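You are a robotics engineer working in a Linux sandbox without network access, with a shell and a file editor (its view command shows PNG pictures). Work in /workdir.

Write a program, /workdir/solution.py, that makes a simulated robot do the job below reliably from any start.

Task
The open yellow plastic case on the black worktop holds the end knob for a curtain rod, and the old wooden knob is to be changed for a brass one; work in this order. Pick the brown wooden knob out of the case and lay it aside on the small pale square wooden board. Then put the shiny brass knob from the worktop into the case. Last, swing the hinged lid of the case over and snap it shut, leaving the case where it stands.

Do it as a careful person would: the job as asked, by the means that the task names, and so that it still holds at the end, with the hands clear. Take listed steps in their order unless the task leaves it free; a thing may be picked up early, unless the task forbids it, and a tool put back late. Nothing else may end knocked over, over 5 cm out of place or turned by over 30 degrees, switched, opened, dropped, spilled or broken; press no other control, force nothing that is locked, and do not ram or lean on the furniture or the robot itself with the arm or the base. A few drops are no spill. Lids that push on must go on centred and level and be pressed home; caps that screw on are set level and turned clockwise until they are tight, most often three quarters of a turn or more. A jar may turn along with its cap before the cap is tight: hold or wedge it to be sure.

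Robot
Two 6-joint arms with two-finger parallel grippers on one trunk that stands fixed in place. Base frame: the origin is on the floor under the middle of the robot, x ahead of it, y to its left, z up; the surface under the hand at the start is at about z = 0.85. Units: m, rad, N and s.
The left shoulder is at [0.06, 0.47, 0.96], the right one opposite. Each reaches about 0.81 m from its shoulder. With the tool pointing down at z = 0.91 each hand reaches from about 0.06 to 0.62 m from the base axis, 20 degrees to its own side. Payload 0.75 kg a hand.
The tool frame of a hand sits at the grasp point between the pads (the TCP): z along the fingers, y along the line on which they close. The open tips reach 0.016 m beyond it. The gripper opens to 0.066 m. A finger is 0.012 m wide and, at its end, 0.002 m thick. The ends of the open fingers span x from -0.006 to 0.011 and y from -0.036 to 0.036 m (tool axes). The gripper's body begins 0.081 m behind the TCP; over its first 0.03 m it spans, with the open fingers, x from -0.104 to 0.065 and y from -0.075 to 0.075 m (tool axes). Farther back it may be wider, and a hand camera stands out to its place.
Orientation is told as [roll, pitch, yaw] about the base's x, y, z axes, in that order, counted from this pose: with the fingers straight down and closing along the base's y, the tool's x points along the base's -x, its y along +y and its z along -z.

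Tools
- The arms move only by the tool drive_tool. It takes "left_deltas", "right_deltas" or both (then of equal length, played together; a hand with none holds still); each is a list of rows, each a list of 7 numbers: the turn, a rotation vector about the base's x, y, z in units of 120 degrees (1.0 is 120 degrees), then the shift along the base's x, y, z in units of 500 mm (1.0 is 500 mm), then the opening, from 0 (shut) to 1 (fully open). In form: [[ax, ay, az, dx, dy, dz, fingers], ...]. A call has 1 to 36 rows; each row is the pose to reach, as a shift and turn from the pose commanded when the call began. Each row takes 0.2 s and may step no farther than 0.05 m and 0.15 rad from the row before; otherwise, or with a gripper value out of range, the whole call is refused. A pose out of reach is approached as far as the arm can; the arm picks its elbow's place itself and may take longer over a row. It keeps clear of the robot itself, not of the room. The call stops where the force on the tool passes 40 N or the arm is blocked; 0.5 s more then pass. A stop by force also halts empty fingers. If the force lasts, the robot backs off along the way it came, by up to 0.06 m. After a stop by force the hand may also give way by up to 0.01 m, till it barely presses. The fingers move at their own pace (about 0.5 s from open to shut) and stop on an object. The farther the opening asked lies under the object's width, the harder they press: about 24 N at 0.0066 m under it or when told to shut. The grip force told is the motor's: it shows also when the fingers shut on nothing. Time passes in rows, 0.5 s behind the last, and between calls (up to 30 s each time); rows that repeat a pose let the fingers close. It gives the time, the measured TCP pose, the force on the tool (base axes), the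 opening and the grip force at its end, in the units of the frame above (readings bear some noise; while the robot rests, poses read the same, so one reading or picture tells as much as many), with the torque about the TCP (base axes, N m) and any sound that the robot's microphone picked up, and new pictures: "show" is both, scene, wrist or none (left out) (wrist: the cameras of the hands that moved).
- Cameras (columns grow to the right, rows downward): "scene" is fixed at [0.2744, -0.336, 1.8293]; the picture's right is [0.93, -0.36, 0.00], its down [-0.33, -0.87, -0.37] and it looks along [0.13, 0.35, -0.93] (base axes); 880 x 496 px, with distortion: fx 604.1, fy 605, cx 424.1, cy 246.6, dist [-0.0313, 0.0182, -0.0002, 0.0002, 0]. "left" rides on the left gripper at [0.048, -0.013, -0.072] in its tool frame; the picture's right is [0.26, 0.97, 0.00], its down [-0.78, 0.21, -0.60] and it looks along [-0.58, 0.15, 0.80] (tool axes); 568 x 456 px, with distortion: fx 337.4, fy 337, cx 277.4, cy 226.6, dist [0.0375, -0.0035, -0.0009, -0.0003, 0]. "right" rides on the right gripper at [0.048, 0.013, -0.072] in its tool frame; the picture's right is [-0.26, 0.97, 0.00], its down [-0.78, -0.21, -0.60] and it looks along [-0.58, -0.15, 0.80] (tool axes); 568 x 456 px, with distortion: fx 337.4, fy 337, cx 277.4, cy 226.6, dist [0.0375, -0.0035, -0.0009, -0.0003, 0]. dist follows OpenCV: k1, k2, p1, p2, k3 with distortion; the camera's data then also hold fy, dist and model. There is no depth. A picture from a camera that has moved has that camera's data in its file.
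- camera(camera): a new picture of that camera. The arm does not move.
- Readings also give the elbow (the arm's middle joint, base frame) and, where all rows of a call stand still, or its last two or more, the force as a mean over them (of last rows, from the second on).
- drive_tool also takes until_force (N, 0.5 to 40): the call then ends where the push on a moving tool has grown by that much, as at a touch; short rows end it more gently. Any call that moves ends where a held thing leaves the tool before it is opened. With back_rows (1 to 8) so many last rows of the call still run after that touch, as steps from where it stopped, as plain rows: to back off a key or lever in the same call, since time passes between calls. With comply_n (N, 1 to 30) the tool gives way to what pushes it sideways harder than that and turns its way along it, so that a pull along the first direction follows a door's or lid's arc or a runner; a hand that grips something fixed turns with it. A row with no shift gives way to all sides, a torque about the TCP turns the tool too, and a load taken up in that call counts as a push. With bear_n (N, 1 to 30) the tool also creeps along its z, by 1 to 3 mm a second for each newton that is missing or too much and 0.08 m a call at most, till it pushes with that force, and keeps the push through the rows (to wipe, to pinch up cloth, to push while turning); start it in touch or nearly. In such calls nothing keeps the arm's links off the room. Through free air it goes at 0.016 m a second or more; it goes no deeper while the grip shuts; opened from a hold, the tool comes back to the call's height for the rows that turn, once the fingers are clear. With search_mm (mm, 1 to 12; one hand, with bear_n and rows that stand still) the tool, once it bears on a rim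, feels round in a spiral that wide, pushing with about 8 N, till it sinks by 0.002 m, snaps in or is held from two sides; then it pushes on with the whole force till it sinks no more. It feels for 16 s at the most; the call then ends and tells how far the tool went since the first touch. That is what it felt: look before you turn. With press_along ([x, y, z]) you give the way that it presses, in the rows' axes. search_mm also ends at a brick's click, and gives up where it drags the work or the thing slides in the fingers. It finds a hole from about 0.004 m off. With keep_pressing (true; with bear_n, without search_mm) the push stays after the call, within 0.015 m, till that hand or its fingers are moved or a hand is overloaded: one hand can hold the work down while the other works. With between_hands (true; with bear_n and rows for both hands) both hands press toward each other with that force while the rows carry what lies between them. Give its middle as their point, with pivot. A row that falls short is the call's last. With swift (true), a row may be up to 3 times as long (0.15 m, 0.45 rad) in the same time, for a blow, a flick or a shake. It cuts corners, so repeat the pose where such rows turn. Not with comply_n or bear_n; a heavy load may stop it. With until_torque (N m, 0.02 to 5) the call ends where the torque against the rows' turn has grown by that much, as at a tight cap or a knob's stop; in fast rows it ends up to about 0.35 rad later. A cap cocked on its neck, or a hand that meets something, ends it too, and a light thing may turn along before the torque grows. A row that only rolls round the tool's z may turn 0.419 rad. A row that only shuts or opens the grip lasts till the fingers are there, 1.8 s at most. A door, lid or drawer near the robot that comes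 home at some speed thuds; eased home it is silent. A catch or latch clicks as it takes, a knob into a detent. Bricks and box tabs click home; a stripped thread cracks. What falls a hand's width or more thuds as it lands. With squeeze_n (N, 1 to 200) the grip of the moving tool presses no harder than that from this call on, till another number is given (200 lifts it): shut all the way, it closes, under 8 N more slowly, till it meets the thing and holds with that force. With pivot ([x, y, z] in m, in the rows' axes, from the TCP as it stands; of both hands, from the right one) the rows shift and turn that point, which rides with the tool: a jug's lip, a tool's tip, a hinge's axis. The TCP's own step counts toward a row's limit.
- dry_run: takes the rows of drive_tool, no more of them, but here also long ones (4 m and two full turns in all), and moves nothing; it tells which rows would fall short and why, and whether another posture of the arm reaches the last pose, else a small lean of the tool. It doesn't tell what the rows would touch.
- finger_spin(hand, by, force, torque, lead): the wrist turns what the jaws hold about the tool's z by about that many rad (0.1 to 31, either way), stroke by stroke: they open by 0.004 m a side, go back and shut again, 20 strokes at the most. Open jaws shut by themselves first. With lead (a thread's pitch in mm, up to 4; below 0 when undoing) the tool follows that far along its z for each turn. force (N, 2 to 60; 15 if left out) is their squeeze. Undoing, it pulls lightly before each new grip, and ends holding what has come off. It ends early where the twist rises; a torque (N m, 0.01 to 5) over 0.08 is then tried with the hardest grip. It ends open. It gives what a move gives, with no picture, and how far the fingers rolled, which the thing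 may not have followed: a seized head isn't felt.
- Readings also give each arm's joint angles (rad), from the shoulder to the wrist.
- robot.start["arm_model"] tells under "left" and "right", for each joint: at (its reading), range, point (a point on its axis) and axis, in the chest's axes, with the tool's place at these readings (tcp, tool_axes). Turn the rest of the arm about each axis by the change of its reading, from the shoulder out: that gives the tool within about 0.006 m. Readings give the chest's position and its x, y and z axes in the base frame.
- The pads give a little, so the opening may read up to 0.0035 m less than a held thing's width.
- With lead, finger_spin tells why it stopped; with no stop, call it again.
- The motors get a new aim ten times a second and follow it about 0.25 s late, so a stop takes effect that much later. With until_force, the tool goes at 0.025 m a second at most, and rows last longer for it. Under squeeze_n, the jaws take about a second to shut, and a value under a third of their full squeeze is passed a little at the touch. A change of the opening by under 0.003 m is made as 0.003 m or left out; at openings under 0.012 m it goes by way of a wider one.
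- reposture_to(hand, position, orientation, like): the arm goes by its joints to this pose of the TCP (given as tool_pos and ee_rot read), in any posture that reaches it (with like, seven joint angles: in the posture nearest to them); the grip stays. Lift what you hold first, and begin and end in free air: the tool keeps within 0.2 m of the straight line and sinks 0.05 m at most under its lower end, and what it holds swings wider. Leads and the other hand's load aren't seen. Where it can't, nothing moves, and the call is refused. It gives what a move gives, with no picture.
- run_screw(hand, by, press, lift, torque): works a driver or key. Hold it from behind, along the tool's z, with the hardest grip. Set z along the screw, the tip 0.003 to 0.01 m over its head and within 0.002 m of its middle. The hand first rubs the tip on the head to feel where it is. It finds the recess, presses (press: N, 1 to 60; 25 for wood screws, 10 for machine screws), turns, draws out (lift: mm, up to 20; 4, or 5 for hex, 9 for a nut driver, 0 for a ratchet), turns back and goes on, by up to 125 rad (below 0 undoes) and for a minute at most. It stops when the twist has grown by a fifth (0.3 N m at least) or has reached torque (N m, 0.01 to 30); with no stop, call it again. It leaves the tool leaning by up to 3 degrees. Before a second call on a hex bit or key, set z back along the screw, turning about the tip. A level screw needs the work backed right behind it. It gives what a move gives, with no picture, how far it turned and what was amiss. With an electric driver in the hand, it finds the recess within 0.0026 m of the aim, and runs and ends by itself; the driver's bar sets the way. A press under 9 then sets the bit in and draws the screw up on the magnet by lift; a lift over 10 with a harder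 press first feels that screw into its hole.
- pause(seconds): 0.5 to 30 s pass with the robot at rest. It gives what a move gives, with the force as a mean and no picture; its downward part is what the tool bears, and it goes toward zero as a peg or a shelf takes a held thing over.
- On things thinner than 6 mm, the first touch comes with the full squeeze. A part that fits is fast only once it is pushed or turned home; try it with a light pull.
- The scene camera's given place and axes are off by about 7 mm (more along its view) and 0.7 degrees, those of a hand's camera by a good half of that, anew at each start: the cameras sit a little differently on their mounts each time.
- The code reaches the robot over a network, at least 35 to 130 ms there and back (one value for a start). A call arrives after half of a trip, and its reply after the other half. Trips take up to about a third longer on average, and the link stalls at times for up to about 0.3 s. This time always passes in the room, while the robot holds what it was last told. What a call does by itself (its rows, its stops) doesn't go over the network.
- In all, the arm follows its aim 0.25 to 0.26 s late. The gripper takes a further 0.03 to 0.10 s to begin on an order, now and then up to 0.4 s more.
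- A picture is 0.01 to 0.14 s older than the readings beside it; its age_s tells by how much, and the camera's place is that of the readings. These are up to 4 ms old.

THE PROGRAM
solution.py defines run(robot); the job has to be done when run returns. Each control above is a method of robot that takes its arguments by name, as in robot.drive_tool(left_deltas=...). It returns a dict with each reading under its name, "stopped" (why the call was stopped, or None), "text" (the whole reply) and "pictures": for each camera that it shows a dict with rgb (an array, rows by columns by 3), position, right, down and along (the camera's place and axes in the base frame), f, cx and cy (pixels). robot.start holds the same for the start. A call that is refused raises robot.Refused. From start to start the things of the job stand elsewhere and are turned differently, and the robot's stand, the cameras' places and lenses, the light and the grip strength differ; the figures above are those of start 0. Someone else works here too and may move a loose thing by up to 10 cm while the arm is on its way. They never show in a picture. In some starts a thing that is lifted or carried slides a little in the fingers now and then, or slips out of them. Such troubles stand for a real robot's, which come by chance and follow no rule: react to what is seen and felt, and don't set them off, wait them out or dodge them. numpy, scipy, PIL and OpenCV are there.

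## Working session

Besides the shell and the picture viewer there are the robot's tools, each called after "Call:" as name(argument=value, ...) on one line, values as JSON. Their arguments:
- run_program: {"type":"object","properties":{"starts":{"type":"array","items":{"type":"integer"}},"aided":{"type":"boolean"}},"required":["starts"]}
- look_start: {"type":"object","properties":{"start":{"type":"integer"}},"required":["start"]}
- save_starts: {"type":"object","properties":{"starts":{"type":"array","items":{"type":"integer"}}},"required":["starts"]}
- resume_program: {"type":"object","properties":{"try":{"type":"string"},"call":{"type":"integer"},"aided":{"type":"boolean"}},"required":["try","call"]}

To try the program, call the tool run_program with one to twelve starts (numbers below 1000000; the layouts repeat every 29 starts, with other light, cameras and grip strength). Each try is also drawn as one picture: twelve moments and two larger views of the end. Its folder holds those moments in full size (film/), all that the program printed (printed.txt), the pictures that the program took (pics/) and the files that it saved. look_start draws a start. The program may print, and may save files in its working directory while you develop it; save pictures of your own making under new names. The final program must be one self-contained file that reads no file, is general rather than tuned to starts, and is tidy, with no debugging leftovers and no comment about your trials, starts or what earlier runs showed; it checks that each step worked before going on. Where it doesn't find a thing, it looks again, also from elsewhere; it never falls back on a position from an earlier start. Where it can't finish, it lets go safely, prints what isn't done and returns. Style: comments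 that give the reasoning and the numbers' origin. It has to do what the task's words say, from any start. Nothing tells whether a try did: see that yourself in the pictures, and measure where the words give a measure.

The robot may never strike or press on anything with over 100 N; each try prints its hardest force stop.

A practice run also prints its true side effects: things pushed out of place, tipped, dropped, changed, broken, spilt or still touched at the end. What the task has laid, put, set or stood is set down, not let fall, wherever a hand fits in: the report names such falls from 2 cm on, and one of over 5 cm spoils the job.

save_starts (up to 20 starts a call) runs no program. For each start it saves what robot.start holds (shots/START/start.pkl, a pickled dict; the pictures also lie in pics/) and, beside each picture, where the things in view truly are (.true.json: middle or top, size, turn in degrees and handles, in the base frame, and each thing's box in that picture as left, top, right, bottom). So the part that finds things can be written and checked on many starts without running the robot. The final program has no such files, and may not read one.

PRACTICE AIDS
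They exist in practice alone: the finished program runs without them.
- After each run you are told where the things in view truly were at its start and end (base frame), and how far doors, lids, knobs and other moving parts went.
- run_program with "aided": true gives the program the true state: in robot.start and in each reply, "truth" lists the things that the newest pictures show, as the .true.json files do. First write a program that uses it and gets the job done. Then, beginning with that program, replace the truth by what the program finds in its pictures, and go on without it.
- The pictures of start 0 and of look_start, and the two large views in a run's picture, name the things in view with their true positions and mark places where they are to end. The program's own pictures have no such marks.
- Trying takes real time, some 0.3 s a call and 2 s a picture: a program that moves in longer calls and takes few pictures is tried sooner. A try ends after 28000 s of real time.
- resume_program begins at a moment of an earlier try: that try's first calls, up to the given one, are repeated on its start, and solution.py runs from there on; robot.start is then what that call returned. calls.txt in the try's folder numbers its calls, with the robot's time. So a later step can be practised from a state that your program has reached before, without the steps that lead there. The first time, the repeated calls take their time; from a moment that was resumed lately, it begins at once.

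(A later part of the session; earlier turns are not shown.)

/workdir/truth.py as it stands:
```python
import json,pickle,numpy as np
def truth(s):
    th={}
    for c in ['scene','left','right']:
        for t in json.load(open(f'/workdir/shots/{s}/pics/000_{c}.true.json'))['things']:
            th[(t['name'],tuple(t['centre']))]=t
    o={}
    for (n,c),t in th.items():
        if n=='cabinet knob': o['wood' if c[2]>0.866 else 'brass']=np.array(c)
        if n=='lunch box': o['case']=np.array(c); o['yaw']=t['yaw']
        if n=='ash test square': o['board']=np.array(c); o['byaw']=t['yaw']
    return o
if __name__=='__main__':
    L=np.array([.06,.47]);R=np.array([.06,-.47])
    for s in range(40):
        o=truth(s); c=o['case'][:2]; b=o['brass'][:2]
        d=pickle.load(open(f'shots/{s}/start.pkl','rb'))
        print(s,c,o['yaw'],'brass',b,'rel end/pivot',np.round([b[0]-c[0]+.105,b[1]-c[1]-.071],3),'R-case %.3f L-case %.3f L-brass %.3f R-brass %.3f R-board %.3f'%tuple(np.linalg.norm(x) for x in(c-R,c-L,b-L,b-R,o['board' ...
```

```bash
cd /workdir; cat src/30_things.py src/50_plan.py
```

```text
# ---------------------------------------------------------------------------- the things
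# Each thing is a few convex bodies, given by their corners. The sizes were measured by
# fitting these bodies to the outlines in close pictures. A pose is x, y, yaw, and for the
# case the angle of its lid, for a knob how far its axis leans from upright.

def block(xs, ys, zs):
    return np.array([[x, y, z] for x in xs for y in ys for z in zs], float)


def rounded(half, radius, *levels):
    """A body with a rounded rectangle for its plan; each level is (inset, height)."""
    angle = (np.arange(4)[:, None] + np.linspace(0, 1, 6)).ravel() * np.pi / 2
    corner = np.repeat([[1, 1], [-1, 1], [-1, -1], [1, -1]], 6, axis=0) * (np.array(half) - radius)
    outward = np.c_[np.cos(angle), np.sin(angle)]
    return np.vstack([np.c_[corner + (radius - inset) * outward, np.full(24, height)]
                      for inset, height in levels])


def lathe(*profile):
    """A round body from (radius, height) pairs."""
    angle = np.arange(24) * np.pi / 12
    return np.vstack([np.c_[r * np.cos(angle), r * np.sin(angle), np.full(24, z)]
                      for r, z in profile])


def plan_distance(points, half, radius=0.0):
    """Signed distance from a rounded rectangle, seen from above."""
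    q = np.abs(points[..., :2]) - (np.array(half) - radius)
    return np.linalg.norm(np.maximum(q, 0), axis=-1) + np.minimum(q.max(-1), 0) - radius


def prism_distance(sideways, upward):
    """Signed distance from a prism, out of those from its sides and from its ends."""
    outside = np.hypot(np.maximum(sideways, 0), np.maximum(upward, 0))
    return outside + np.minimum(np.maximum(sideways, upward), 0)


class Thing:
    def __init__(self, name):
        self.name = name
        self.pose = None            # None while it has not been found

    def to_world(self, points, pose=None):
        x, y, yaw = (self.pose if pose is None else pose)[:3]
        return np.asarray(points) @ turn(UP * yaw).T + [x, y, TABLE]

    def to_own(self, points):
        x, y, yaw = self.pose[:3]
        return (points - np.array([x, y, TABLE])) @ turn(UP * yaw)


class Board(Thing):
    HALF, FLOOR = (0.065, 0.065), 0.012
    BODY = block([-0.065, 0.065], [-0.065, 0.065], [0.0, FLOOR])

    def bodies(self, pose):
        return [self.to_world(self.BODY, pose)]

    def inset(self, point):
        """How far inside the edge a point lies, seen from above."""
        return -plan_distance(self.to_own(point), self.HALF)

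    def distance(self, points):
        own = self.to_own(points)
        return prism_distance(plan_distance(own, self.HALF), own[..., 2] - self.FLOOR)


class Case(Thing):
    """Its own frame: x along the hinge, y toward it, the origin under the middle."""
    HALF, CORNER, FLOOR, RIM, TOP = (0.105, 0.069), 0.025, 0.004, 0.0425, 0.0735
    HINGE = np.array([0.0, 0.071, 0.044])
    WIDE_OPEN = np.radians(105)
    BASE = [rounded(HALF, CORNER, (0.0, 0.0422), (0.0062, 0.0033), (0.0088, 0.0)),
            block([-0.0241, 0.0241], [-0.0721, -0.065], [0.0237, 0.0421])]          # the catch
    LID = [rounded(HALF, CORNER, (0.0002, 0.0444), (0.0041, 0.0686), (0.0131, TOP)),
           block([-0.0339, 0.0339], [-0.0743, -0.069], [0.047, 0.0542])]            # its tab

    def swung(self, points, angle):
        """Where points of the shut lid are when it is open by `angle`."""
        return (points - self.HINGE) @ turn([-angle, 0.0, 0.0]).T + self.HINGE

    def bodies(self, pose):
        lid = [self.swung(body, pose[3]) for body in self.LID]
        return [self.to_world(body, pose) for body in self.BASE + lid]

    def inset(self, point):
        return -plan_distance(self.to_own(point), self.HALF, self.CORNER)

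    def lid_distance(self, points, angle):
        """From the lid, a shell 30 mm deep; its skin is taken as 6 mm thick to be safe."""
        own = self.swung(self.to_own(points), -angle)
        height = own[..., 2] - self.HINGE[2]
        side = plan_distance(own, self.HALF, self.CORNER) + np.clip(height, 0, 0.03) / 6
        return np.maximum(prism_distance(side, np.abs(height - 0.015) - 0.015),
                          np.minimum(-side, 0.03 - height) - 0.006)

    def wall_distance(self, points, keep=None):
        """From the walls, which are 3 mm thick and lean out by 1 in 6.

        For points that have to `keep` "in" or "out", all that lies beyond a wall is solid.
        """
        own = self.to_own(points)
        below_rim = self.RIM - own[..., 2]
        outside = plan_distance(own, self.HALF, self.CORNER) + np.maximum(below_rim, 0) / 6
        inside = -outside - 0.003
        return prism_distance({"in": inside, "out": outside, None: np.maximum(inside, outside)}[keep],
                              -below_rim)

    def distance(self, points):
        return np.minimum(self.wall_distance(points), self.lid_distance(points, self.pose[3]))


class Knob(Thing):
    """A foot, a neck and a head; the pose is that of the middle of the head."""
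    RADIUS, HEAD = 0.0148, 0.021
    BODIES = [lathe((0.011, 0.0), (0.011, 0.0014), (0.0063, 0.0046)),
              lathe((0.0063, 0.0046), (0.0063, 0.013)),
              lathe((0.0063, 0.013), (RADIUS, 0.0198), (0.0138, 0.0249), (0.001, 0.028))]
    CORNERS = np.vstack(BODIES)
    # It can rest on its foot, on the rims of foot and head, or on the slope of its top.
    RESTS = np.radians([0.0, 78.5, 167.0])

    def __init__(self, name):
        super().__init__(name)
        self.floor = 0.0            # height above the worktop of what it rests on

    def leaning(self, points, pose):
        """Points of the upright knob, in the world."""
        lean = turn([0.0, pose[3], 0.0])
        lowest = ((self.CORNERS - UP * self.HEAD) @ lean[2]).min()
        return self.to_world((points - UP * self.HEAD) @ lean.T + UP * (self.floor - lowest), pose)

    def bodies(self, pose):
        return [self.leaning(body, pose) for body in self.BODIES]

    def head(self):
        return self.leaning(UP * self.HEAD, self.pose)

    def lies(self):
        return np.sin(self.pose[3]) > 0.7

    def distance(self, points):
        return np.linalg.norm(points - self.leaning(UP * 0.015, self.pose), axis=-1) - 0.018


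class Room:
    """What is known of the worktop."""
    # Other things are known only as patches in a map with 5 mm cells.
    MAP_CORNER, MAP_CELL, MAP_SIZE = np.array([0.1, -0.7]), 0.005, (160, 280)

    def __init__(self):
        self.case, self.board = Case("yellow case"), Board("pale board")
        self.wood, self.brass = Knob("wooden knob"), Knob("brass knob")
        self.clutter = np.full(self.MAP_SIZE, 1.0)      # distance from the nearest patch

    def known(self):
        return [t for t in (self.case, self.board, self.wood, self.brass) if t.pose is not None]

    def floor_at(self, xy):
        """Height above the worktop of what a knob at xy would rest on."""
        for thing in self.case, self.board:
            if thing.pose is not None and thing.inset(np.r_[xy[:2], TABLE]) > 0:
                return thing.FLOOR
        return 0.0

    def clearance(self, points, but=()):
        """Least distance from the known things, over the last axis of the points."""
        distances = [t.distance(points).min(-1) for t in self.known() if t not in but]
        return np.min(distances + [np.ones(points.shape[:-2])], axis=0)

    def clutter_distance(self, points):
        """Heights cannot be seen; small tools lying on a bench are about 4 cm high."""
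        cell = ((points[..., :2] - self.MAP_CORNER) / self.MAP_CELL).round().astype(int)
        cell = np.clip(cell, 0, np.array(self.MAP_SIZE) - 1)
        return prism_distance(self.clutter[cell[..., 0], cell[..., 1]], points[..., 2] - TABLE - 0.04)


# ------------------------------------------------------------------------------ planning
# Every choice is the cheapest of many tries. Costs are scaled so that 1 is a small
# drawback, 5 a tight squeeze and inf what cannot be done.

# Where the middle of a knob's head is held, in the tool frame: in the middle of the pads'
# width, and near enough to the tips that these stay 9 mm or more above the knob's foot.
HOLD = np.array([0.0035, 0.0, 0.006])
FINGERTIP = np.array([0.004, 0.0, 0.016])
STAND_OFF = 0.11                    # a grasp is approached along the fingers from this far
OPENINGS = (0.066, 0.054, 0.044, 0.038)
HEADINGS = np.radians(np.arange(-100, 101, 10))         # counted from straight out
# At more than 60 degrees the camera, on the underside of the hand, meets the worktop.
TILTS = np.radians([0, 10, 20, 26, 32, 36, 40, 44, 48, 52, 56, 60])
# A knob gripped askew leans by as much; it rights itself from up to 30 degrees.
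ROLLS = np.radians([0, -15, 15])
SLANTS = [(tilt, roll) for tilt in TILTS for roll in ROLLS]
LEVEL = [(tilt, 0.0) for tilt in TILTS]

Grip = namedtuple("Grip", "cost arm heading slant opening")


def cost_of(option):
    return option[0]


@lru_cache(maxsize=None)
def finger_points(opening):
    """Points along the fingers' edges, in the tool frame, measured in pictures from the side."""
    z = np.r_[np.linspace(0.016, -0.056, 13), -0.068, -0.081]
    levels = [-0.081, -0.055, -0.02, 0.006, 0.016]
    front = np.interp(z, levels, [-0.03, -0.025, -0.014, -0.006, -0.001])
    back = np.interp(z, levels, [0.03, 0.027, 0.017, 0.011, 0.01])
    thickness = np.interp(z, levels, [0.03, 0.024, 0.017, 0.0065, 0.002])
    finger = np.vstack([np.c_[x, opening / 2 + part * thickness, z]
                        for x in (front, back) for part in (0, 1)])
    return np.vstack([finger, finger * [1, -1, 1]])


@lru_cache(maxsize=None)
def body_points(side):
    """Points over the rest of the hand: the rails, the camera, the bracket and the wrist."""
    rails = block(np.linspace(-0.03, 0.03, 5), np.linspace(-0.075, 0.075, 13), [-0.081, -0.11])
    place, axes = camera_mount(side)
    camera = block([-0.01, 0.0, 0.01], [-0.01, 0.0, 0.01], [-0.02, -0.01, 0.0]) @ axes.T + place
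    bracket = block(np.linspace(-0.104, -0.04, 5), [-0.025, 0.0, 0.025], [-0.096, -0.113, -0.13])
    wrist = lathe(*[(0.04, level) for level in np.linspace(-0.13, -0.23, 6)])[::3]
    return np.vstack([rails, camera, bracket, wrist])


def hand_points(arm, opening):
    return np.vstack([finger_points(opening), body_points(arm.side)])


def carried(points, tcps, axes):
    """Points of the tool frame in the world, for each of a row of poses."""
    return tcps[:, None] + points @ np.swapaxes(axes, -1, -2)


def shortfall(value, wanted):
    """0 where there is enough of something, 1 where there is none."""
    return np.maximum(1 - value / wanted, 0) ** 2


def strain(arm, room, tcps, axes):
    """How awkward a row of poses is for the arm, with its elbow up."""
    fingers = axes[..., 2]
    span = tcps - arm.hand_length * fingers - arm.shoulder      # from shoulder to wrist
    reach = np.linalg.norm(span, axis=1, keepdims=True)
    spare = arm.upper_arm + arm.forearm - reach.max()
    # Folded more, the elbow is at its stop, and over the shoulder the arm would spin round.
    if spare < 0.004 or reach.min() < 0.22 or np.linalg.norm(span[:, :2], axis=1).min() < 0.14:
        return np.inf
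    out = span / reach
    along = (arm.upper_arm ** 2 - arm.forearm ** 2 + reach ** 2) / (2 * reach)
    lift = unit(UP - out * out[:, 2:]) * np.sqrt(arm.upper_arm ** 2 - along ** 2)
    forearm = span - (out * along + lift)
    bend = np.arccos((unit(forearm) * fingers).sum(1))
    wrist_axis = unit(np.cross(forearm, fingers))
    forearm_roll = np.arccos(np.clip((wrist_axis * unit(np.cross(UP, out))).sum(1), -1, 1))
    hand_roll = np.arccos(np.clip((wrist_axis * axes[..., 1]).sum(1), -1, 1))
    # With a straight wrist the two rolls line up and swing wildly. The bend's stop is at
    # 2.2 rad and those of the rolls at 3.05 rad. The forearm is 4 cm in radius.
    middle = (arm.shoulder + span)[:, None] - np.linspace(0, 0.6, 7)[:, None] * forearm[:, None]
    free = room.clearance(middle).min() - 0.04
    if (bend.min() < 0.25 or bend.max() > 2.19 or forearm_roll.max() > 2.4
            or hand_roll.max() > 2.75 or free < 0.008):
        return np.inf
    return 2 * shortfall(spare, 0.05) + 4 * shortfall(bend.min(), 0.8) + 6 * shortfall(free, 0.035)


def attitudes(arm, point, slants=LEVEL):
    """All (cost, heading, slant) worth trying; upright fingers and a calm wrist are best."""
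    outward = np.arctan2(*(point - arm.shoulder)[1::-1])
    return [(0.8 * tilt ** 2 + 0.15 * aside ** 2 + 8 * abs(roll), outward + aside, (tilt, roll))
            for aside in HEADINGS for tilt, roll in slants]


def grip_costs(arm, room, knob, head, axes):
    """Cost, for each opening, of taking the knob or letting it go with its head at `head`."""
    never = np.full(len(OPENINGS), np.inf)
    backs = np.r_[np.arange(0, 0.05, 0.008), 0.06, 0.075, 0.09, STAND_OFF][:, None] * axes[:, 2]
    tcps = head - axes @ HOLD - backs
    cost = strain(arm, room, tcps, axes)
    if cost == np.inf:
        return never
    # To a hand that works on the board, the board is a floor and not an obstacle.
    floor = room.floor_at(head)
    but = [knob, room.board] if floor == Board.FLOOR else [knob]
    body = carried(body_points(arm.side), tcps, axes)
    free = min(room.clearance(body, but).min(), body[..., 2].min() - TABLE - floor + 0.004)
    # The knob leaves along the fingers, too; it may already stand close to a wall.
    load = knob.leaning(Knob.CORNERS[::3], knob.pose) - knob.head() + head - backs[:, None]
    load_free = room.clearance(load, but)
    if free < 0.003 or load_free.min() < min(load_free[0], 0.002) - 0.002:
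        return never
    cost += 6 * shortfall(free, 0.022) + 2 * shortfall(load_free[3:].min(), 0.015)
    costs = []
    for opening in OPENINGS:
        points = finger_points(opening)
        fingers = carried(points, tcps, axes)
        wall = room.case.wall_distance(fingers, "in" if floor == Case.FLOOR else "out")
        free = min(room.clearance(fingers, but + [room.case]).min(),
                   room.case.lid_distance(fingers, room.case.pose[3]).min())
        # The tips must get past a wall. The wedges behind them may brush it at a pinch:
        # that only slides the light case, or the knob in it, by a few millimetres.
        tips = wall[:, points[:, 2] > 0.012].min()
        costs.append(np.inf if free < 0.002 or tips < 0.002 or wall.min() < -0.006 else
                     5 * shortfall(min(free, wall.min()), 0.018) + 40 * (FULL_OPENING - opening)
                     + 2 * shortfall(room.clutter_distance(np.hstack([fingers, body])).min() + 0.01, 0.04))
    return cost + np.array(costs)


def grips(arm, room, knob, head, slants):
    """The grips that can be made at `head`, each with its best opening, cheapest first."""
    found = []
    for bias, heading, slant in attitudes(arm, head, slants):
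        costs = grip_costs(arm, room, knob, head, attitude(heading, *slant))
        if costs.min() < np.inf:
            found.append(Grip(bias + costs.min(), arm, heading, slant, OPENINGS[costs.argmin()]))
    return sorted(found, key=cost_of)


def route(arm, room, start, goal, load=None):
    """(cost, waypoints) between two poses: straight, over the case or round its near end.

    With a knob in the hand a low way is better, for the knob may slip.
    """
    points = hand_points(arm, arm.opening if load is None else 2 * Knob.RADIUS)
    if load is not None:
        points = np.vstack([points, (Knob.CORNERS[::5] - UP * Knob.HEAD) @ start[1] + HOLD])
    detours = []
    if room.case.pose is not None:
        detours = list(room.case.to_world(block([-0.16, -0.2], [0.0, 0.08, 0.16], [0.0])))
    halfway = turn(turn_between(start[1], goal[1]) / 2) @ start[1]
    options = []
    for height in TABLE + np.array([0.06, 0.08, 0.1, 0.12, 0.15, 0.18, 0.22, 0.26]):
        # The hand rises and sinks halfway between the vertical and the line of its fingers.
        ends = [(p + (UP - axes[:, 2]) * max(height - p[2], 0) / (1 - axes[2, 2]), axes)
                for p, axes in (start, goal)]
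        level = (ends[0][0][2] + ends[1][0][2]) / 2
        for middle in [[]] + [[(np.r_[spot[:2], level], halfway)] for spot in detours]:
            way = [pose for pose in (ends[0], *middle, ends[1])
                   if min(np.linalg.norm(pose[0] - end[0]) for end in (start, goal)) > 0.003]
            options.append((way_cost(arm, room, [start, *way, goal], points, load), [*way, goal]))
    return min(options, key=cost_of)


def way_cost(arm, room, way, points, load):
    tcps, axes = [], []
    for (p, facing), (q, to) in zip(way, way[1:]):
        swing = turn_between(facing, to)
        steps = int(max(np.linalg.norm(q - p) / 0.015, np.linalg.norm(swing) / 0.1)) + 1
        parts = np.arange(1, steps + 1)[:, None] / steps
        tcps.append(p + parts * (q - p))
        axes.append(turn(parts * swing) @ facing)
    tcps, axes = np.vstack(tcps), np.vstack(axes)
    cost = strain(arm, room, tcps, axes)
    if cost == np.inf:
        return cost
    hand = carried(points, tcps, axes)
    free = np.minimum(room.clearance(hand, [load]), hand[..., 2].min(1) - TABLE)
    # The ends are given; the way between them is to be no tighter than they are.
    if free.min() < min(free[0], free[-1], 0.014) - 0.002:
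        return np.inf
    # The arm strays from a long move by up to 15 mm, so twice that is kept clear.
    return (cost + shortfall(free, 0.035).sum() + 0.03 * len(tcps)
            + 0.3 * shortfall(room.clutter_distance(hand).min(1), 0.04).sum()
            + (0 if load is None else 10 * (tcps[:, 2].max() - TABLE)))
```

```bash
cd /workdir; cat src/60_job.py; cat dev/eyes_truth.py dev/wrap.py dev/lib.py
```

```text
# ------------------------------------------------------------------------------- the job

class Stopped(Exception):
    """The robot ended a move early: it met something, or what it held slipped out."""


class Job:
    def __init__(self, robot):
        self.arms = [Arm(robot, "left"), Arm(robot, "right")]
        self.room = Room()
        self.eyes = Eyes(robot, self.room, self.arms)
        self.done = []

    # --- moving about

    def move(self, arm, pose, **options):
        if not arm.move(pose, **options):
            raise Stopped(arm.reading["stopped"] or "the hand did not get there")

    def back_off(self, arm, distance, **options):
        p, axes = arm.pose()
        self.move(arm, (p - distance * axes[:, 2], axes), **options)

    def travel(self, arm, pose, load=None):
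        """Go to a pose by a free way, the other hand out of it; False if there is none."""
        way = route(arm, self.room, pose, load)
        if way is None:
            return False
        for other in self.arms:
            if other is not arm:
                self.park(other)
        for waypoint in way:
            self.move(arm, waypoint, step=0.03 if load is None else 0.02)
        return True

    def park(self, arm):
        """Draw a hand up in front of its shoulder, where it hides least from the fixed camera."""
        pose = np.r_[arm.shoulder[:2] + [0.19, 0.0], TABLE + 0.28], attitude(0.0, 0.15)
        if np.linalg.norm(arm.pose()[0] - pose[0]) > 0.04:
            for waypoint in route(arm, self.room, pose) or [pose]:
                self.move(arm, waypoint)

    # --- looking

    def find(self, thing, near=None):
        """Look for a thing: from where a hand is, with the fixed camera, then from all over."""
        if near is not None and self.eyes.look(near, thing):
            return
        for arm in self.arms:
            self.park(arm)
        if self.eyes.look(None, thing):
            return
        for spot in self.hiding_places(thing):
            if self.look_at(spot, thing):
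                return
        raise GiveUp(f"the {thing.name} is nowhere to be seen")

    def hiding_places(self, thing):
        """Where it was, behind the lid, in the case, and the rest of the worktop in reach."""
        spots = [] if thing.pose is None else [thing.to_world([0.0, 0.0, 0.0])]
        if self.room.case.pose is not None:
            spots += list(self.room.case.to_world([[-0.06, 0.13, 0.0], [0.0, 0.0, 0.0], [0.06, 0.13, 0.0]]))
        spots += list(block([0.35, 0.55], [0.3, 0.1, -0.1, -0.3], [TABLE]))
        return [spot + UP * 0.02 for spot in spots]

    def look_at(self, spot, thing):
        """Point a hand at a spot from 0.26 m, above the open lid's height, and look."""
        options = []
        for arm in self.arms:
            for bias, heading, tilt in attitudes(arm, spot, TILTS[:7]):
                axes = attitude(heading, tilt)
                tcp = (spot - 0.26 * axes[:, 2])[None]
                eye = tcp[0] + axes @ CAMERA_PLACE
                sight = spot + np.linspace(0.05, 1, 30)[:, None] * (eye - spot)
                free = self.room.clearance(carried(hand_points(arm.side, FULL_OPENING), tcp, axes))
                hidden = shortfall(self.room.clearance(sight, [thing]), 0.04)
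                options.append((bias + strain(arm, self.room, tcp, axes) + 10 * hidden
                                + 20 * shortfall(free[0], 0.04), arm, (tcp[0], axes)))
        for cost, arm, pose in sorted(options, key=cost_of)[:10]:
            if cost < np.inf and self.travel(arm, pose):
                return self.eyes.look(arm, thing)
        return False

    # --- moving a knob

    def plan_transfer(self, knob, goal):
        """The cheapest grasp from which the same hand, at the same tilt, can set the knob down.

        Returns the grasp and where it leads: to the goal, or, where no one hand has both the
        reach and the room, to a free spot in front of the case for the other hand to go on from.
        """
        options = []
        for arm in self.arms:
            takes = {}
            for grip in grips(arm, self.room, knob, knob.head()):
                if knob.lies():
                    # A lying knob squirts out unless the pads meet it across or along its axis.
                    skew = grip.heading - knob.pose[2]
                    grip = grip._replace(cost=grip.cost + 4 * np.sin(2 * skew) ** 2 + np.sin(skew) ** 2)
                takes[grip.tilt] = min(takes.get(grip.tilt, grip), grip, key=cost_of)
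            for target, extra in (goal, 0.0), (None, 4.0):
                for cost, _, grip in self.ways_to_put(arm, knob, target, list(takes)):
                    options.append((takes[grip.tilt].cost + cost + extra, takes[grip.tilt], target))
        if not options:
            raise GiveUp(f"no hand has the reach and the room to move the {knob.name}")
        return min(options, key=cost_of)[1:]

    def ways_to_put(self, arm, knob, target, tilts):
        """(cost, spot, grip) for setting a knob on the target; None stands for the worktop."""
        if target is None:
            spots = [spot for spot in block([-0.175, -0.2], [0.03, -0.02, 0.08], [0.0])
                     if self.is_free(self.room.case.to_world(spot), knob)][:1]
            costs = [0.0]
        else:
            # The middle, or for want of reach up to 35 mm nearer to the robot.
            toward = unit(target.to_own(target.to_world([0.0, 0.0, 0.0]) - [1.0, 0.0, 0.0]))
            spots, costs = [toward * offset for offset in (0.0, 0.02, 0.035)], [0.0, 0.5, 1.2]
            spots = spots if target is self.room.case else spots[:1]
        return [(cost + grip.cost, spot, grip) for spot, cost in zip(spots, costs)
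                for grip in grips(arm, self.room, knob, self.head_over(knob, target, spot), tilts)]

    def is_free(self, spot, knob):
        """Whether a spot of the worktop has a hand's room round it and is a step forward."""
        return (self.room.clearance(spot[None], [knob]) > 0.05 and self.room.clutter_distance(spot) > 0.04
                and np.linalg.norm(knob.head()[:2] - spot[:2]) > 0.04)

    def head_over(self, knob, target, spot):
        """Where the knob's head is once it rests on a spot, given in the target's own frame."""
        place = (target or self.room.case).to_world(spot)
        return np.r_[place[:2], knob.head()[2] - knob.floor + self.room.floor_at(place)]

    def pick(self, knob, grip):
        """Close in on the knob, looking at every stage, and grip it; False if that must be redone."""
        arm, axes = grip.arm, attitude(grip.heading, grip.tilt)
        allowed = grip_cost(self.room, knob, knob.head(), grip) + 1.0
        was_lying, yaw = knob.lies(), knob.pose[2]

        def over(back):
            return knob.head() - axes @ HOLD - back * axes[:, 2], axes

        arm.opening = FULL_OPENING
        if not self.travel(arm, over(STAND_OFF)):
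            raise GiveUp(f"there is no free way to the {knob.name}")
        arm.opening = grip.opening
        stages = [0.055, 0.02]
        for _ in range(10):
            seen = self.eyes.look(arm, knob)
            p, facing = arm.pose()
            miss = facing.T @ (knob.head() - p) - HOLD
            log('pick', knob.name, seen, miss * 1000, knob.pose, arm.shift, np.degrees(turn_between(np.eye(3), arm.twist)))
            aside = np.linalg.norm(miss[:2])
            if (not seen or knob.lies() != was_lying or was_lying and abs(np.sin(knob.pose[2] - yaw)) > 0.35
                    or grip_cost(self.room, knob, knob.head(), grip) > allowed):
                break
            # The pads are 12 mm wide and the head's rim is 5 mm high; the closing fingers
            # centre the knob between them.
            if np.all(np.abs(miss) < [0.0025, 0.004, 0.003]):
                arm.set_fingers(0.0)
                log('width', arm.read("width"))
                if 0.01 < arm.read("width") < 0.035:
                    return True
                arm.set_fingers(grip.opening)
                break
            if aside > 0.008 + 0.15 * miss[2]:
                # Too far off line to go on: line up first, with the fingertips above the knob.
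                if miss[2] < 0.04:
                    self.back_off(arm, 0.05 - miss[2])
                stages, back = [0.055, 0.02], max(miss[2], 0.055)
            else:
                back = next((stage for stage in stages if stage < miss[2] - 0.015), 0.0)
            self.move(arm, over(back), step=0.015 if back > 0.03 else 0.008)
        if miss[2] < STAND_OFF - 0.02:
            self.back_off(arm, min(STAND_OFF - miss[2], STAND_OFF))
        return False

    def put(self, knob, grip, target):
        """Carry the held knob to the target and set it down there."""
        arm = grip.arm
        self.back_off(arm, 0.03, step=0.01)
        for _ in range(4):
            ways = self.ways_to_put(arm, knob, target, [grip.tilt])
            # Turning the hand far round would take the wrist through its straight pose.
            heading = np.arctan2(arm.pose()[1][0, 1] * -1, arm.pose()[1][1, 1])
            ways.sort(key=lambda way: way[0] + 0.3 * abs(way[2].heading - heading))
            for _, spot, place in ways[:12]:
                axes = attitude(place.heading, place.tilt)
                head = self.head_over(knob, target, spot)
                if self.travel(arm, (head - axes @ HOLD - 0.075 * axes[:, 2], axes), knob):
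                    break
            else:
                raise GiveUp(f"there is no free way to carry the {knob.name}")
            log('put', np.degrees(place[2:4]), place.opening, spot, place.cost)
            # Someone may have moved the target in the meantime.
            if not (self.eyes.look(arm, target or self.room.case, held=True) or target is None
                    or self.eyes.look(None, target)):
                raise GiveUp(f"the {target.name} is no longer to be seen")
            planned, head = head, self.head_over(knob, target, spot)
            if np.linalg.norm(head - planned) < 0.025 and grip_cost(self.room, knob, head, place) < np.inf:
                break
        else:
            raise GiveUp(f"the {knob.name} found no place to be set down")
        self.move(arm, (head - axes @ HOLD - 0.025 * axes[:, 2], axes), step=0.012)
        self.eyes.look(arm, target or self.room.case, held=True)
        head = self.head_over(knob, target, spot)
        self.touch_down(arm, head - axes @ HOLD, axes)
        knob.pose[:2], knob.floor = head[:2], self.room.floor_at(head)
        arm.set_fingers(place.opening)
        self.back_off(arm, STAND_OFF, step=0.015)

    def touch_down(self, arm, tcp, axes):
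        """Lower the hand until the knob stands.

        The force readings are mostly joint friction, but the soft arm stops at the lightest
        touch, so the touch shows as the hand falling short of its aim by more than the 1 to
        2 mm of a free move.
        """
        self.move(arm, (tcp + UP * 0.008, axes), step=0.008, free=False)
        for depth in 0.003, 0.007, 0.011, 0.015:
            self.move(arm, (tcp - UP * depth, axes), step=0.004, free=False)
            short = arm.pose()[0][2] - (tcp[2] - depth)
            log('down', depth, short)
            if short > 0.003:
                return

    def rests_in(self, knob, goal):
        """Whether the whole knob is within the goal's edge."""
        return goal.inset(knob.head()) > Knob.RADIUS

    def bring(self, knob, goal):
        """Set a knob down in the case or on the board, and see that it stays there."""
        near, set_down = None, False
        for _ in range(12):
            self.find(knob, near)
            if set_down and self.rests_in(knob, goal):
                return
            grip, target = self.plan_transfer(knob, goal)
            log('plan', knob.name, knob.pose, grip.arm.side, grip.cost, np.degrees(grip[2:4]), grip.opening, target and target.name)
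            near, set_down = grip.arm, False
            try:
                if self.pick(knob, grip):
                    self.put(knob, grip, target)
                    set_down = True
            except Stopped as why:
                print(f"Stopped while moving the {knob.name}: {why}")
                self.let_go(grip.arm)
        raise GiveUp(f"the {knob.name} could not be brought to the {goal.name}")

    def let_go(self, arm):
        """Open the hand, a held knob lowered first, and draw it up along the fingers."""
        p, axes = arm.pose()
        if arm.opening == 0 and arm.read("width") > 0.008:
            floor = TABLE + self.room.floor_at(p)
            try:
                self.touch_down(arm, np.r_[p[:2], floor + Knob.HEAD + 0.004], axes)
            except Stopped:
                pass
            arm.set_fingers(OPENINGS[-1])
        p, axes = arm.pose()
        rise = max(TABLE + 0.13 - p[2], 0.0)
        arm.move((p - min(rise / -axes[2, 2], 0.12) * axes[:, 2], axes), step=0.015)
        arm.set_fingers(FULL_OPENING)

    # --- the lid

    def on_lid(self, point, angle):
        """World position of a point given on the shut lid, with the lid open by `angle`."""
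        return self.room.case.to_world(self.room.case.swung(np.array(point), angle))

    def swing_lid(self):
        """Push the lid over with the shut fingertips, following its arc for 55 degrees."""
        case = self.room.case
        angles = np.linspace(case.pose[3], max(case.pose[3] - np.radians(55), 0.1), 8)

        def arc(axes):
            # Three quarters of the way out from the hinge, and toward the near end for reach;
            # the way in starts 25 mm off the lid.
            tips = [self.on_lid([-0.04, -0.037, case.TOP + 0.025], angles[0])]
            tips += [self.on_lid([-0.04, -0.037, case.TOP + 0.001], angle) for angle in angles]
            return np.array([tips[0] - 0.05 * axes[:, 2]] + tips) - axes @ FINGERTIP

        options = []
        for arm in self.arms:
            points = hand_points(arm.side, 0.0)
            for bias, heading, tilt in attitudes(arm, case.to_world([0.0, 0.0, 0.0])):
                axes = attitude(heading, tilt)
                hand = carried(points[points[:, 2] < -0.03], arc(axes), axes)
                free = min(case.lid_distance(part, angle).min()
                           for part, angle in zip(hand, np.r_[angles[:1], angles[:1], angles]))
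                if free > 0.004:
                    options.append((bias + strain(arm, self.room, arc(axes), axes)
                                    + 6 * shortfall(free, 0.025), arm, axes))
        for cost, arm, axes in sorted(options, key=cost_of)[:12]:
            arm.opening = 0.0
            if cost < np.inf and self.travel(arm, (arc(axes)[0], axes)):
                break
        else:
            raise GiveUp("no hand can get behind the lid")
        log('swing', arm.side, cost, axes[:, 2])
        self.eyes.look(arm, case)
        tcps = arc(axes)
        self.move(arm, (tcps[1], axes), step=0.015)
        arm.move(*[(tcp, axes) for tcp in tcps[2:]], step=0.01, free=False)
        case.pose[3] = angles[-1]
        return arm

    def press_lid(self):
        """Press the lid home over its catch; True if the catch was heard to take."""
        case = self.room.case
        # Behind the catch, where the lid is flat and the case's bottom is still underneath.
        point = [0.0, -0.045, case.TOP]
        options = []
        for arm in self.arms:
            tip = self.on_lid(point, case.pose[3])
            for bias, heading, tilt in attitudes(arm, tip):
                axes = attitude(heading, tilt)
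                tcps = tip - axes @ FINGERTIP + UP * np.array([[0.05], [0.0], [-0.06]])
                options.append((2 * bias + strain(arm, Room(), tcps, axes), arm, axes))
        for cost, arm, axes in sorted(options, key=cost_of)[:12]:
            arm.opening = 0.0
            if cost < np.inf and self.travel(arm, (tip - axes @ FINGERTIP + UP * 0.05, axes)):
                break
        else:
            raise GiveUp("no hand can reach the lid to press it")
        log('press', arm.side, cost, axes[:, 2])
        self.eyes.look(arm, case)
        self.move(arm, (self.on_lid(point, case.pose[3]) - axes @ FINGERTIP + UP * 0.015, axes), step=0.015)
        tcp = self.on_lid(point, 0.0) - axes @ FINGERTIP
        clicked = False
        # The arm yields 1 mm to about 0.35 N, so 0.09 m past the lid is the catch's 25 N and more.
        for depth in np.arange(0.005, 0.1, 0.01):
            went_on = arm.move((tcp - UP * depth, axes), step=0.005, free=False)
            clicked = "click" in str(arm.reading.get("heard", ""))
            log('pressing', depth, (arm.pose()[0] - tcp) * 1000, arm.read("force"), arm.reading.get("heard"))
            if clicked or not went_on:
                break
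        self.move(arm, (tcp + UP * 0.06, axes), step=0.015)
        return arm, clicked

    def shut_lid(self):
        case, near, clicked = self.room.case, None, False
        for _ in range(6):
            self.find(case, near)
            log('lid', case.pose[:3], np.degrees(case.pose[3]))
            # Unlatched, the lid rests on its catch 2.6 degrees open.
            if case.pose[3] < np.radians(5 if clicked else 0.8):
                return
            if case.pose[3] > np.radians(15):
                self.back_off(self.swing_lid(), 0.04)
                near = None
            else:
                near, clicked = self.press_lid()
        raise GiveUp("the lid did not snap shut")

    def run(self):
        room = self.room
        self.find(room.case)
        self.find(room.board)
        self.bring(room.wood, room.board)
        self.bring(room.brass, room.case)
        self.shut_lid()
        for arm in self.arms:
            self.park(arm)


def run(robot):
    job = Job(robot)
    try:
        job.run()
    except (GiveUp, Stopped) as why:
        print("Not done:", why)
class Eyes:
    def __init__(s, robot, room, arms): s.robot, s.room = robot, room; s.first = True
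    def look(s, arm, thing, held=False):
        o = s.robot.camera(camera='scene' if arm is None else arm.side); r = s.room; seen = []
        for t in o['truth']:
            c = np.array(t['centre'])
            if t['name'] == 'lunch box':
                r.case.pose = np.r_[c[:2], np.radians(t['yaw']), Case.WIDE_OPEN if r.case.pose is None else r.case.pose[3]]; seen.append(r.case)
            if t['name'] == 'ash test square': r.board.pose = np.r_[c[:2], np.radians(t['yaw'])]; seen.append(r.board)
        for t in o['truth']:
            if t['name'] == 'lunch box lid' and r.case.pose is not None: r.case.pose[3] = np.radians(t['now'])
        ks = [t for t in o['truth'] if t['name'] == 'cabinet knob']
        for t in ks:
            c = np.array(t['centre'])
            if r.wood.pose is None and r.case.inset(c) > 0: k = r.wood
            elif r.brass.pose is None and r.wood.pose is not None and np.linalg.norm(c[:2] - r.wood.pose[:2]) > .11: k = r.brass
            elif r.wood.pose is None: k = r.brass
            else: k = min([k for k in (r.wood, r.brass) if k.pose is not None], key=lambda k: np.linalg.norm(k.pose[:2] - c[:2]) - (.08 if k is thing and len(ks) == 1 else 0))
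            if held: continue
            k.pose = np.r_[c[:2], np.radians(t['yaw']), 0 if t['tilt'] < 30 else Knob.RESTS[1]]; k.floor = r.floor_at(c); seen.append(k)
            if t['tilt'] > 3: log('tilted', t['centre'], t['tilt'])
        return thing in seen




import pickle as _pk, time as _tm
_run = run
_LOG = []
class _Rec:
    def __init__(s, r): s._r = r; s.start = r.start; s.Refused = r.Refused; s.t = 0; _LOG.append(('start', None, r.start))
    def __getattr__(s, n):
        f = getattr(s._r, n)
        def g(**k):
            o = f(**k); _LOG.append((n, k, o)); s.t = o.get('time', s.t)
            if o.get('stopped') or o.get('heard'): log('  !!', o.get('stopped'), o.get('heard'))
            for l in o.get('text', '').split('\n'):
                if 'out of reach' in l: log('  !!', l)
            return o
        return g
def log(*a):
    np.set_printoptions(suppress=True, linewidth=200, precision=3)
    a = [round(float(x), 4) if isinstance(x, (float, np.floating)) or (isinstance(x, np.ndarray) and x.ndim == 0) else x for x in a]
    _TXT.append(' '.join(str(x) for x in ['%d %.0fs' % (len(_LOG) - 1, _R[0].t), *a]))
_TXT = []; _R = []
def run(robot):
    _R.append(_Rec(robot)); t = _tm.process_time()
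    try: _run(_R[0])
    finally:
        log('cpu', _tm.process_time() - t)
        open('log.txt', 'w').write('\n'.join(_TXT) + '\n')
        _pk.dump(_LOG, open('log.pkl', 'wb'))
import sys,glob,pickle,time; sys.path+=['/workdir','/workdir/dev']
import numpy as np
np.set_printoptions(precision=3,suppress=True,linewidth=200)
exec(compile(''.join(open(f).read() for f in sorted(glob.glob('/workdir/src/*.py'))),'/workdir/solution_cat.py','exec'))
open('/workdir/solution_cat.py','w').write(''.join(open(f).read() for f in sorted(glob.glob('/workdir/src/*.py'))))
from truth import truth
class Fake:
    def __init__(s,n): s.start=pickle.load(open(f'/workdir/shots/{n}/start.pkl','rb'))
def true_room(n):
    o=truth(n); r=Room(); r.case.pose=np.r_[o['case'][:2],0,Case.WIDE_OPEN]; r.board.pose=np.r_[o['board'][:2],np.radians(o['byaw'])]
    r.wood.pose=np.r_[o['wood'][:2],0,0]; r.wood.floor=.004; r.brass.pose=np.r_[o['brass'][:2],0,0]
    return r
```

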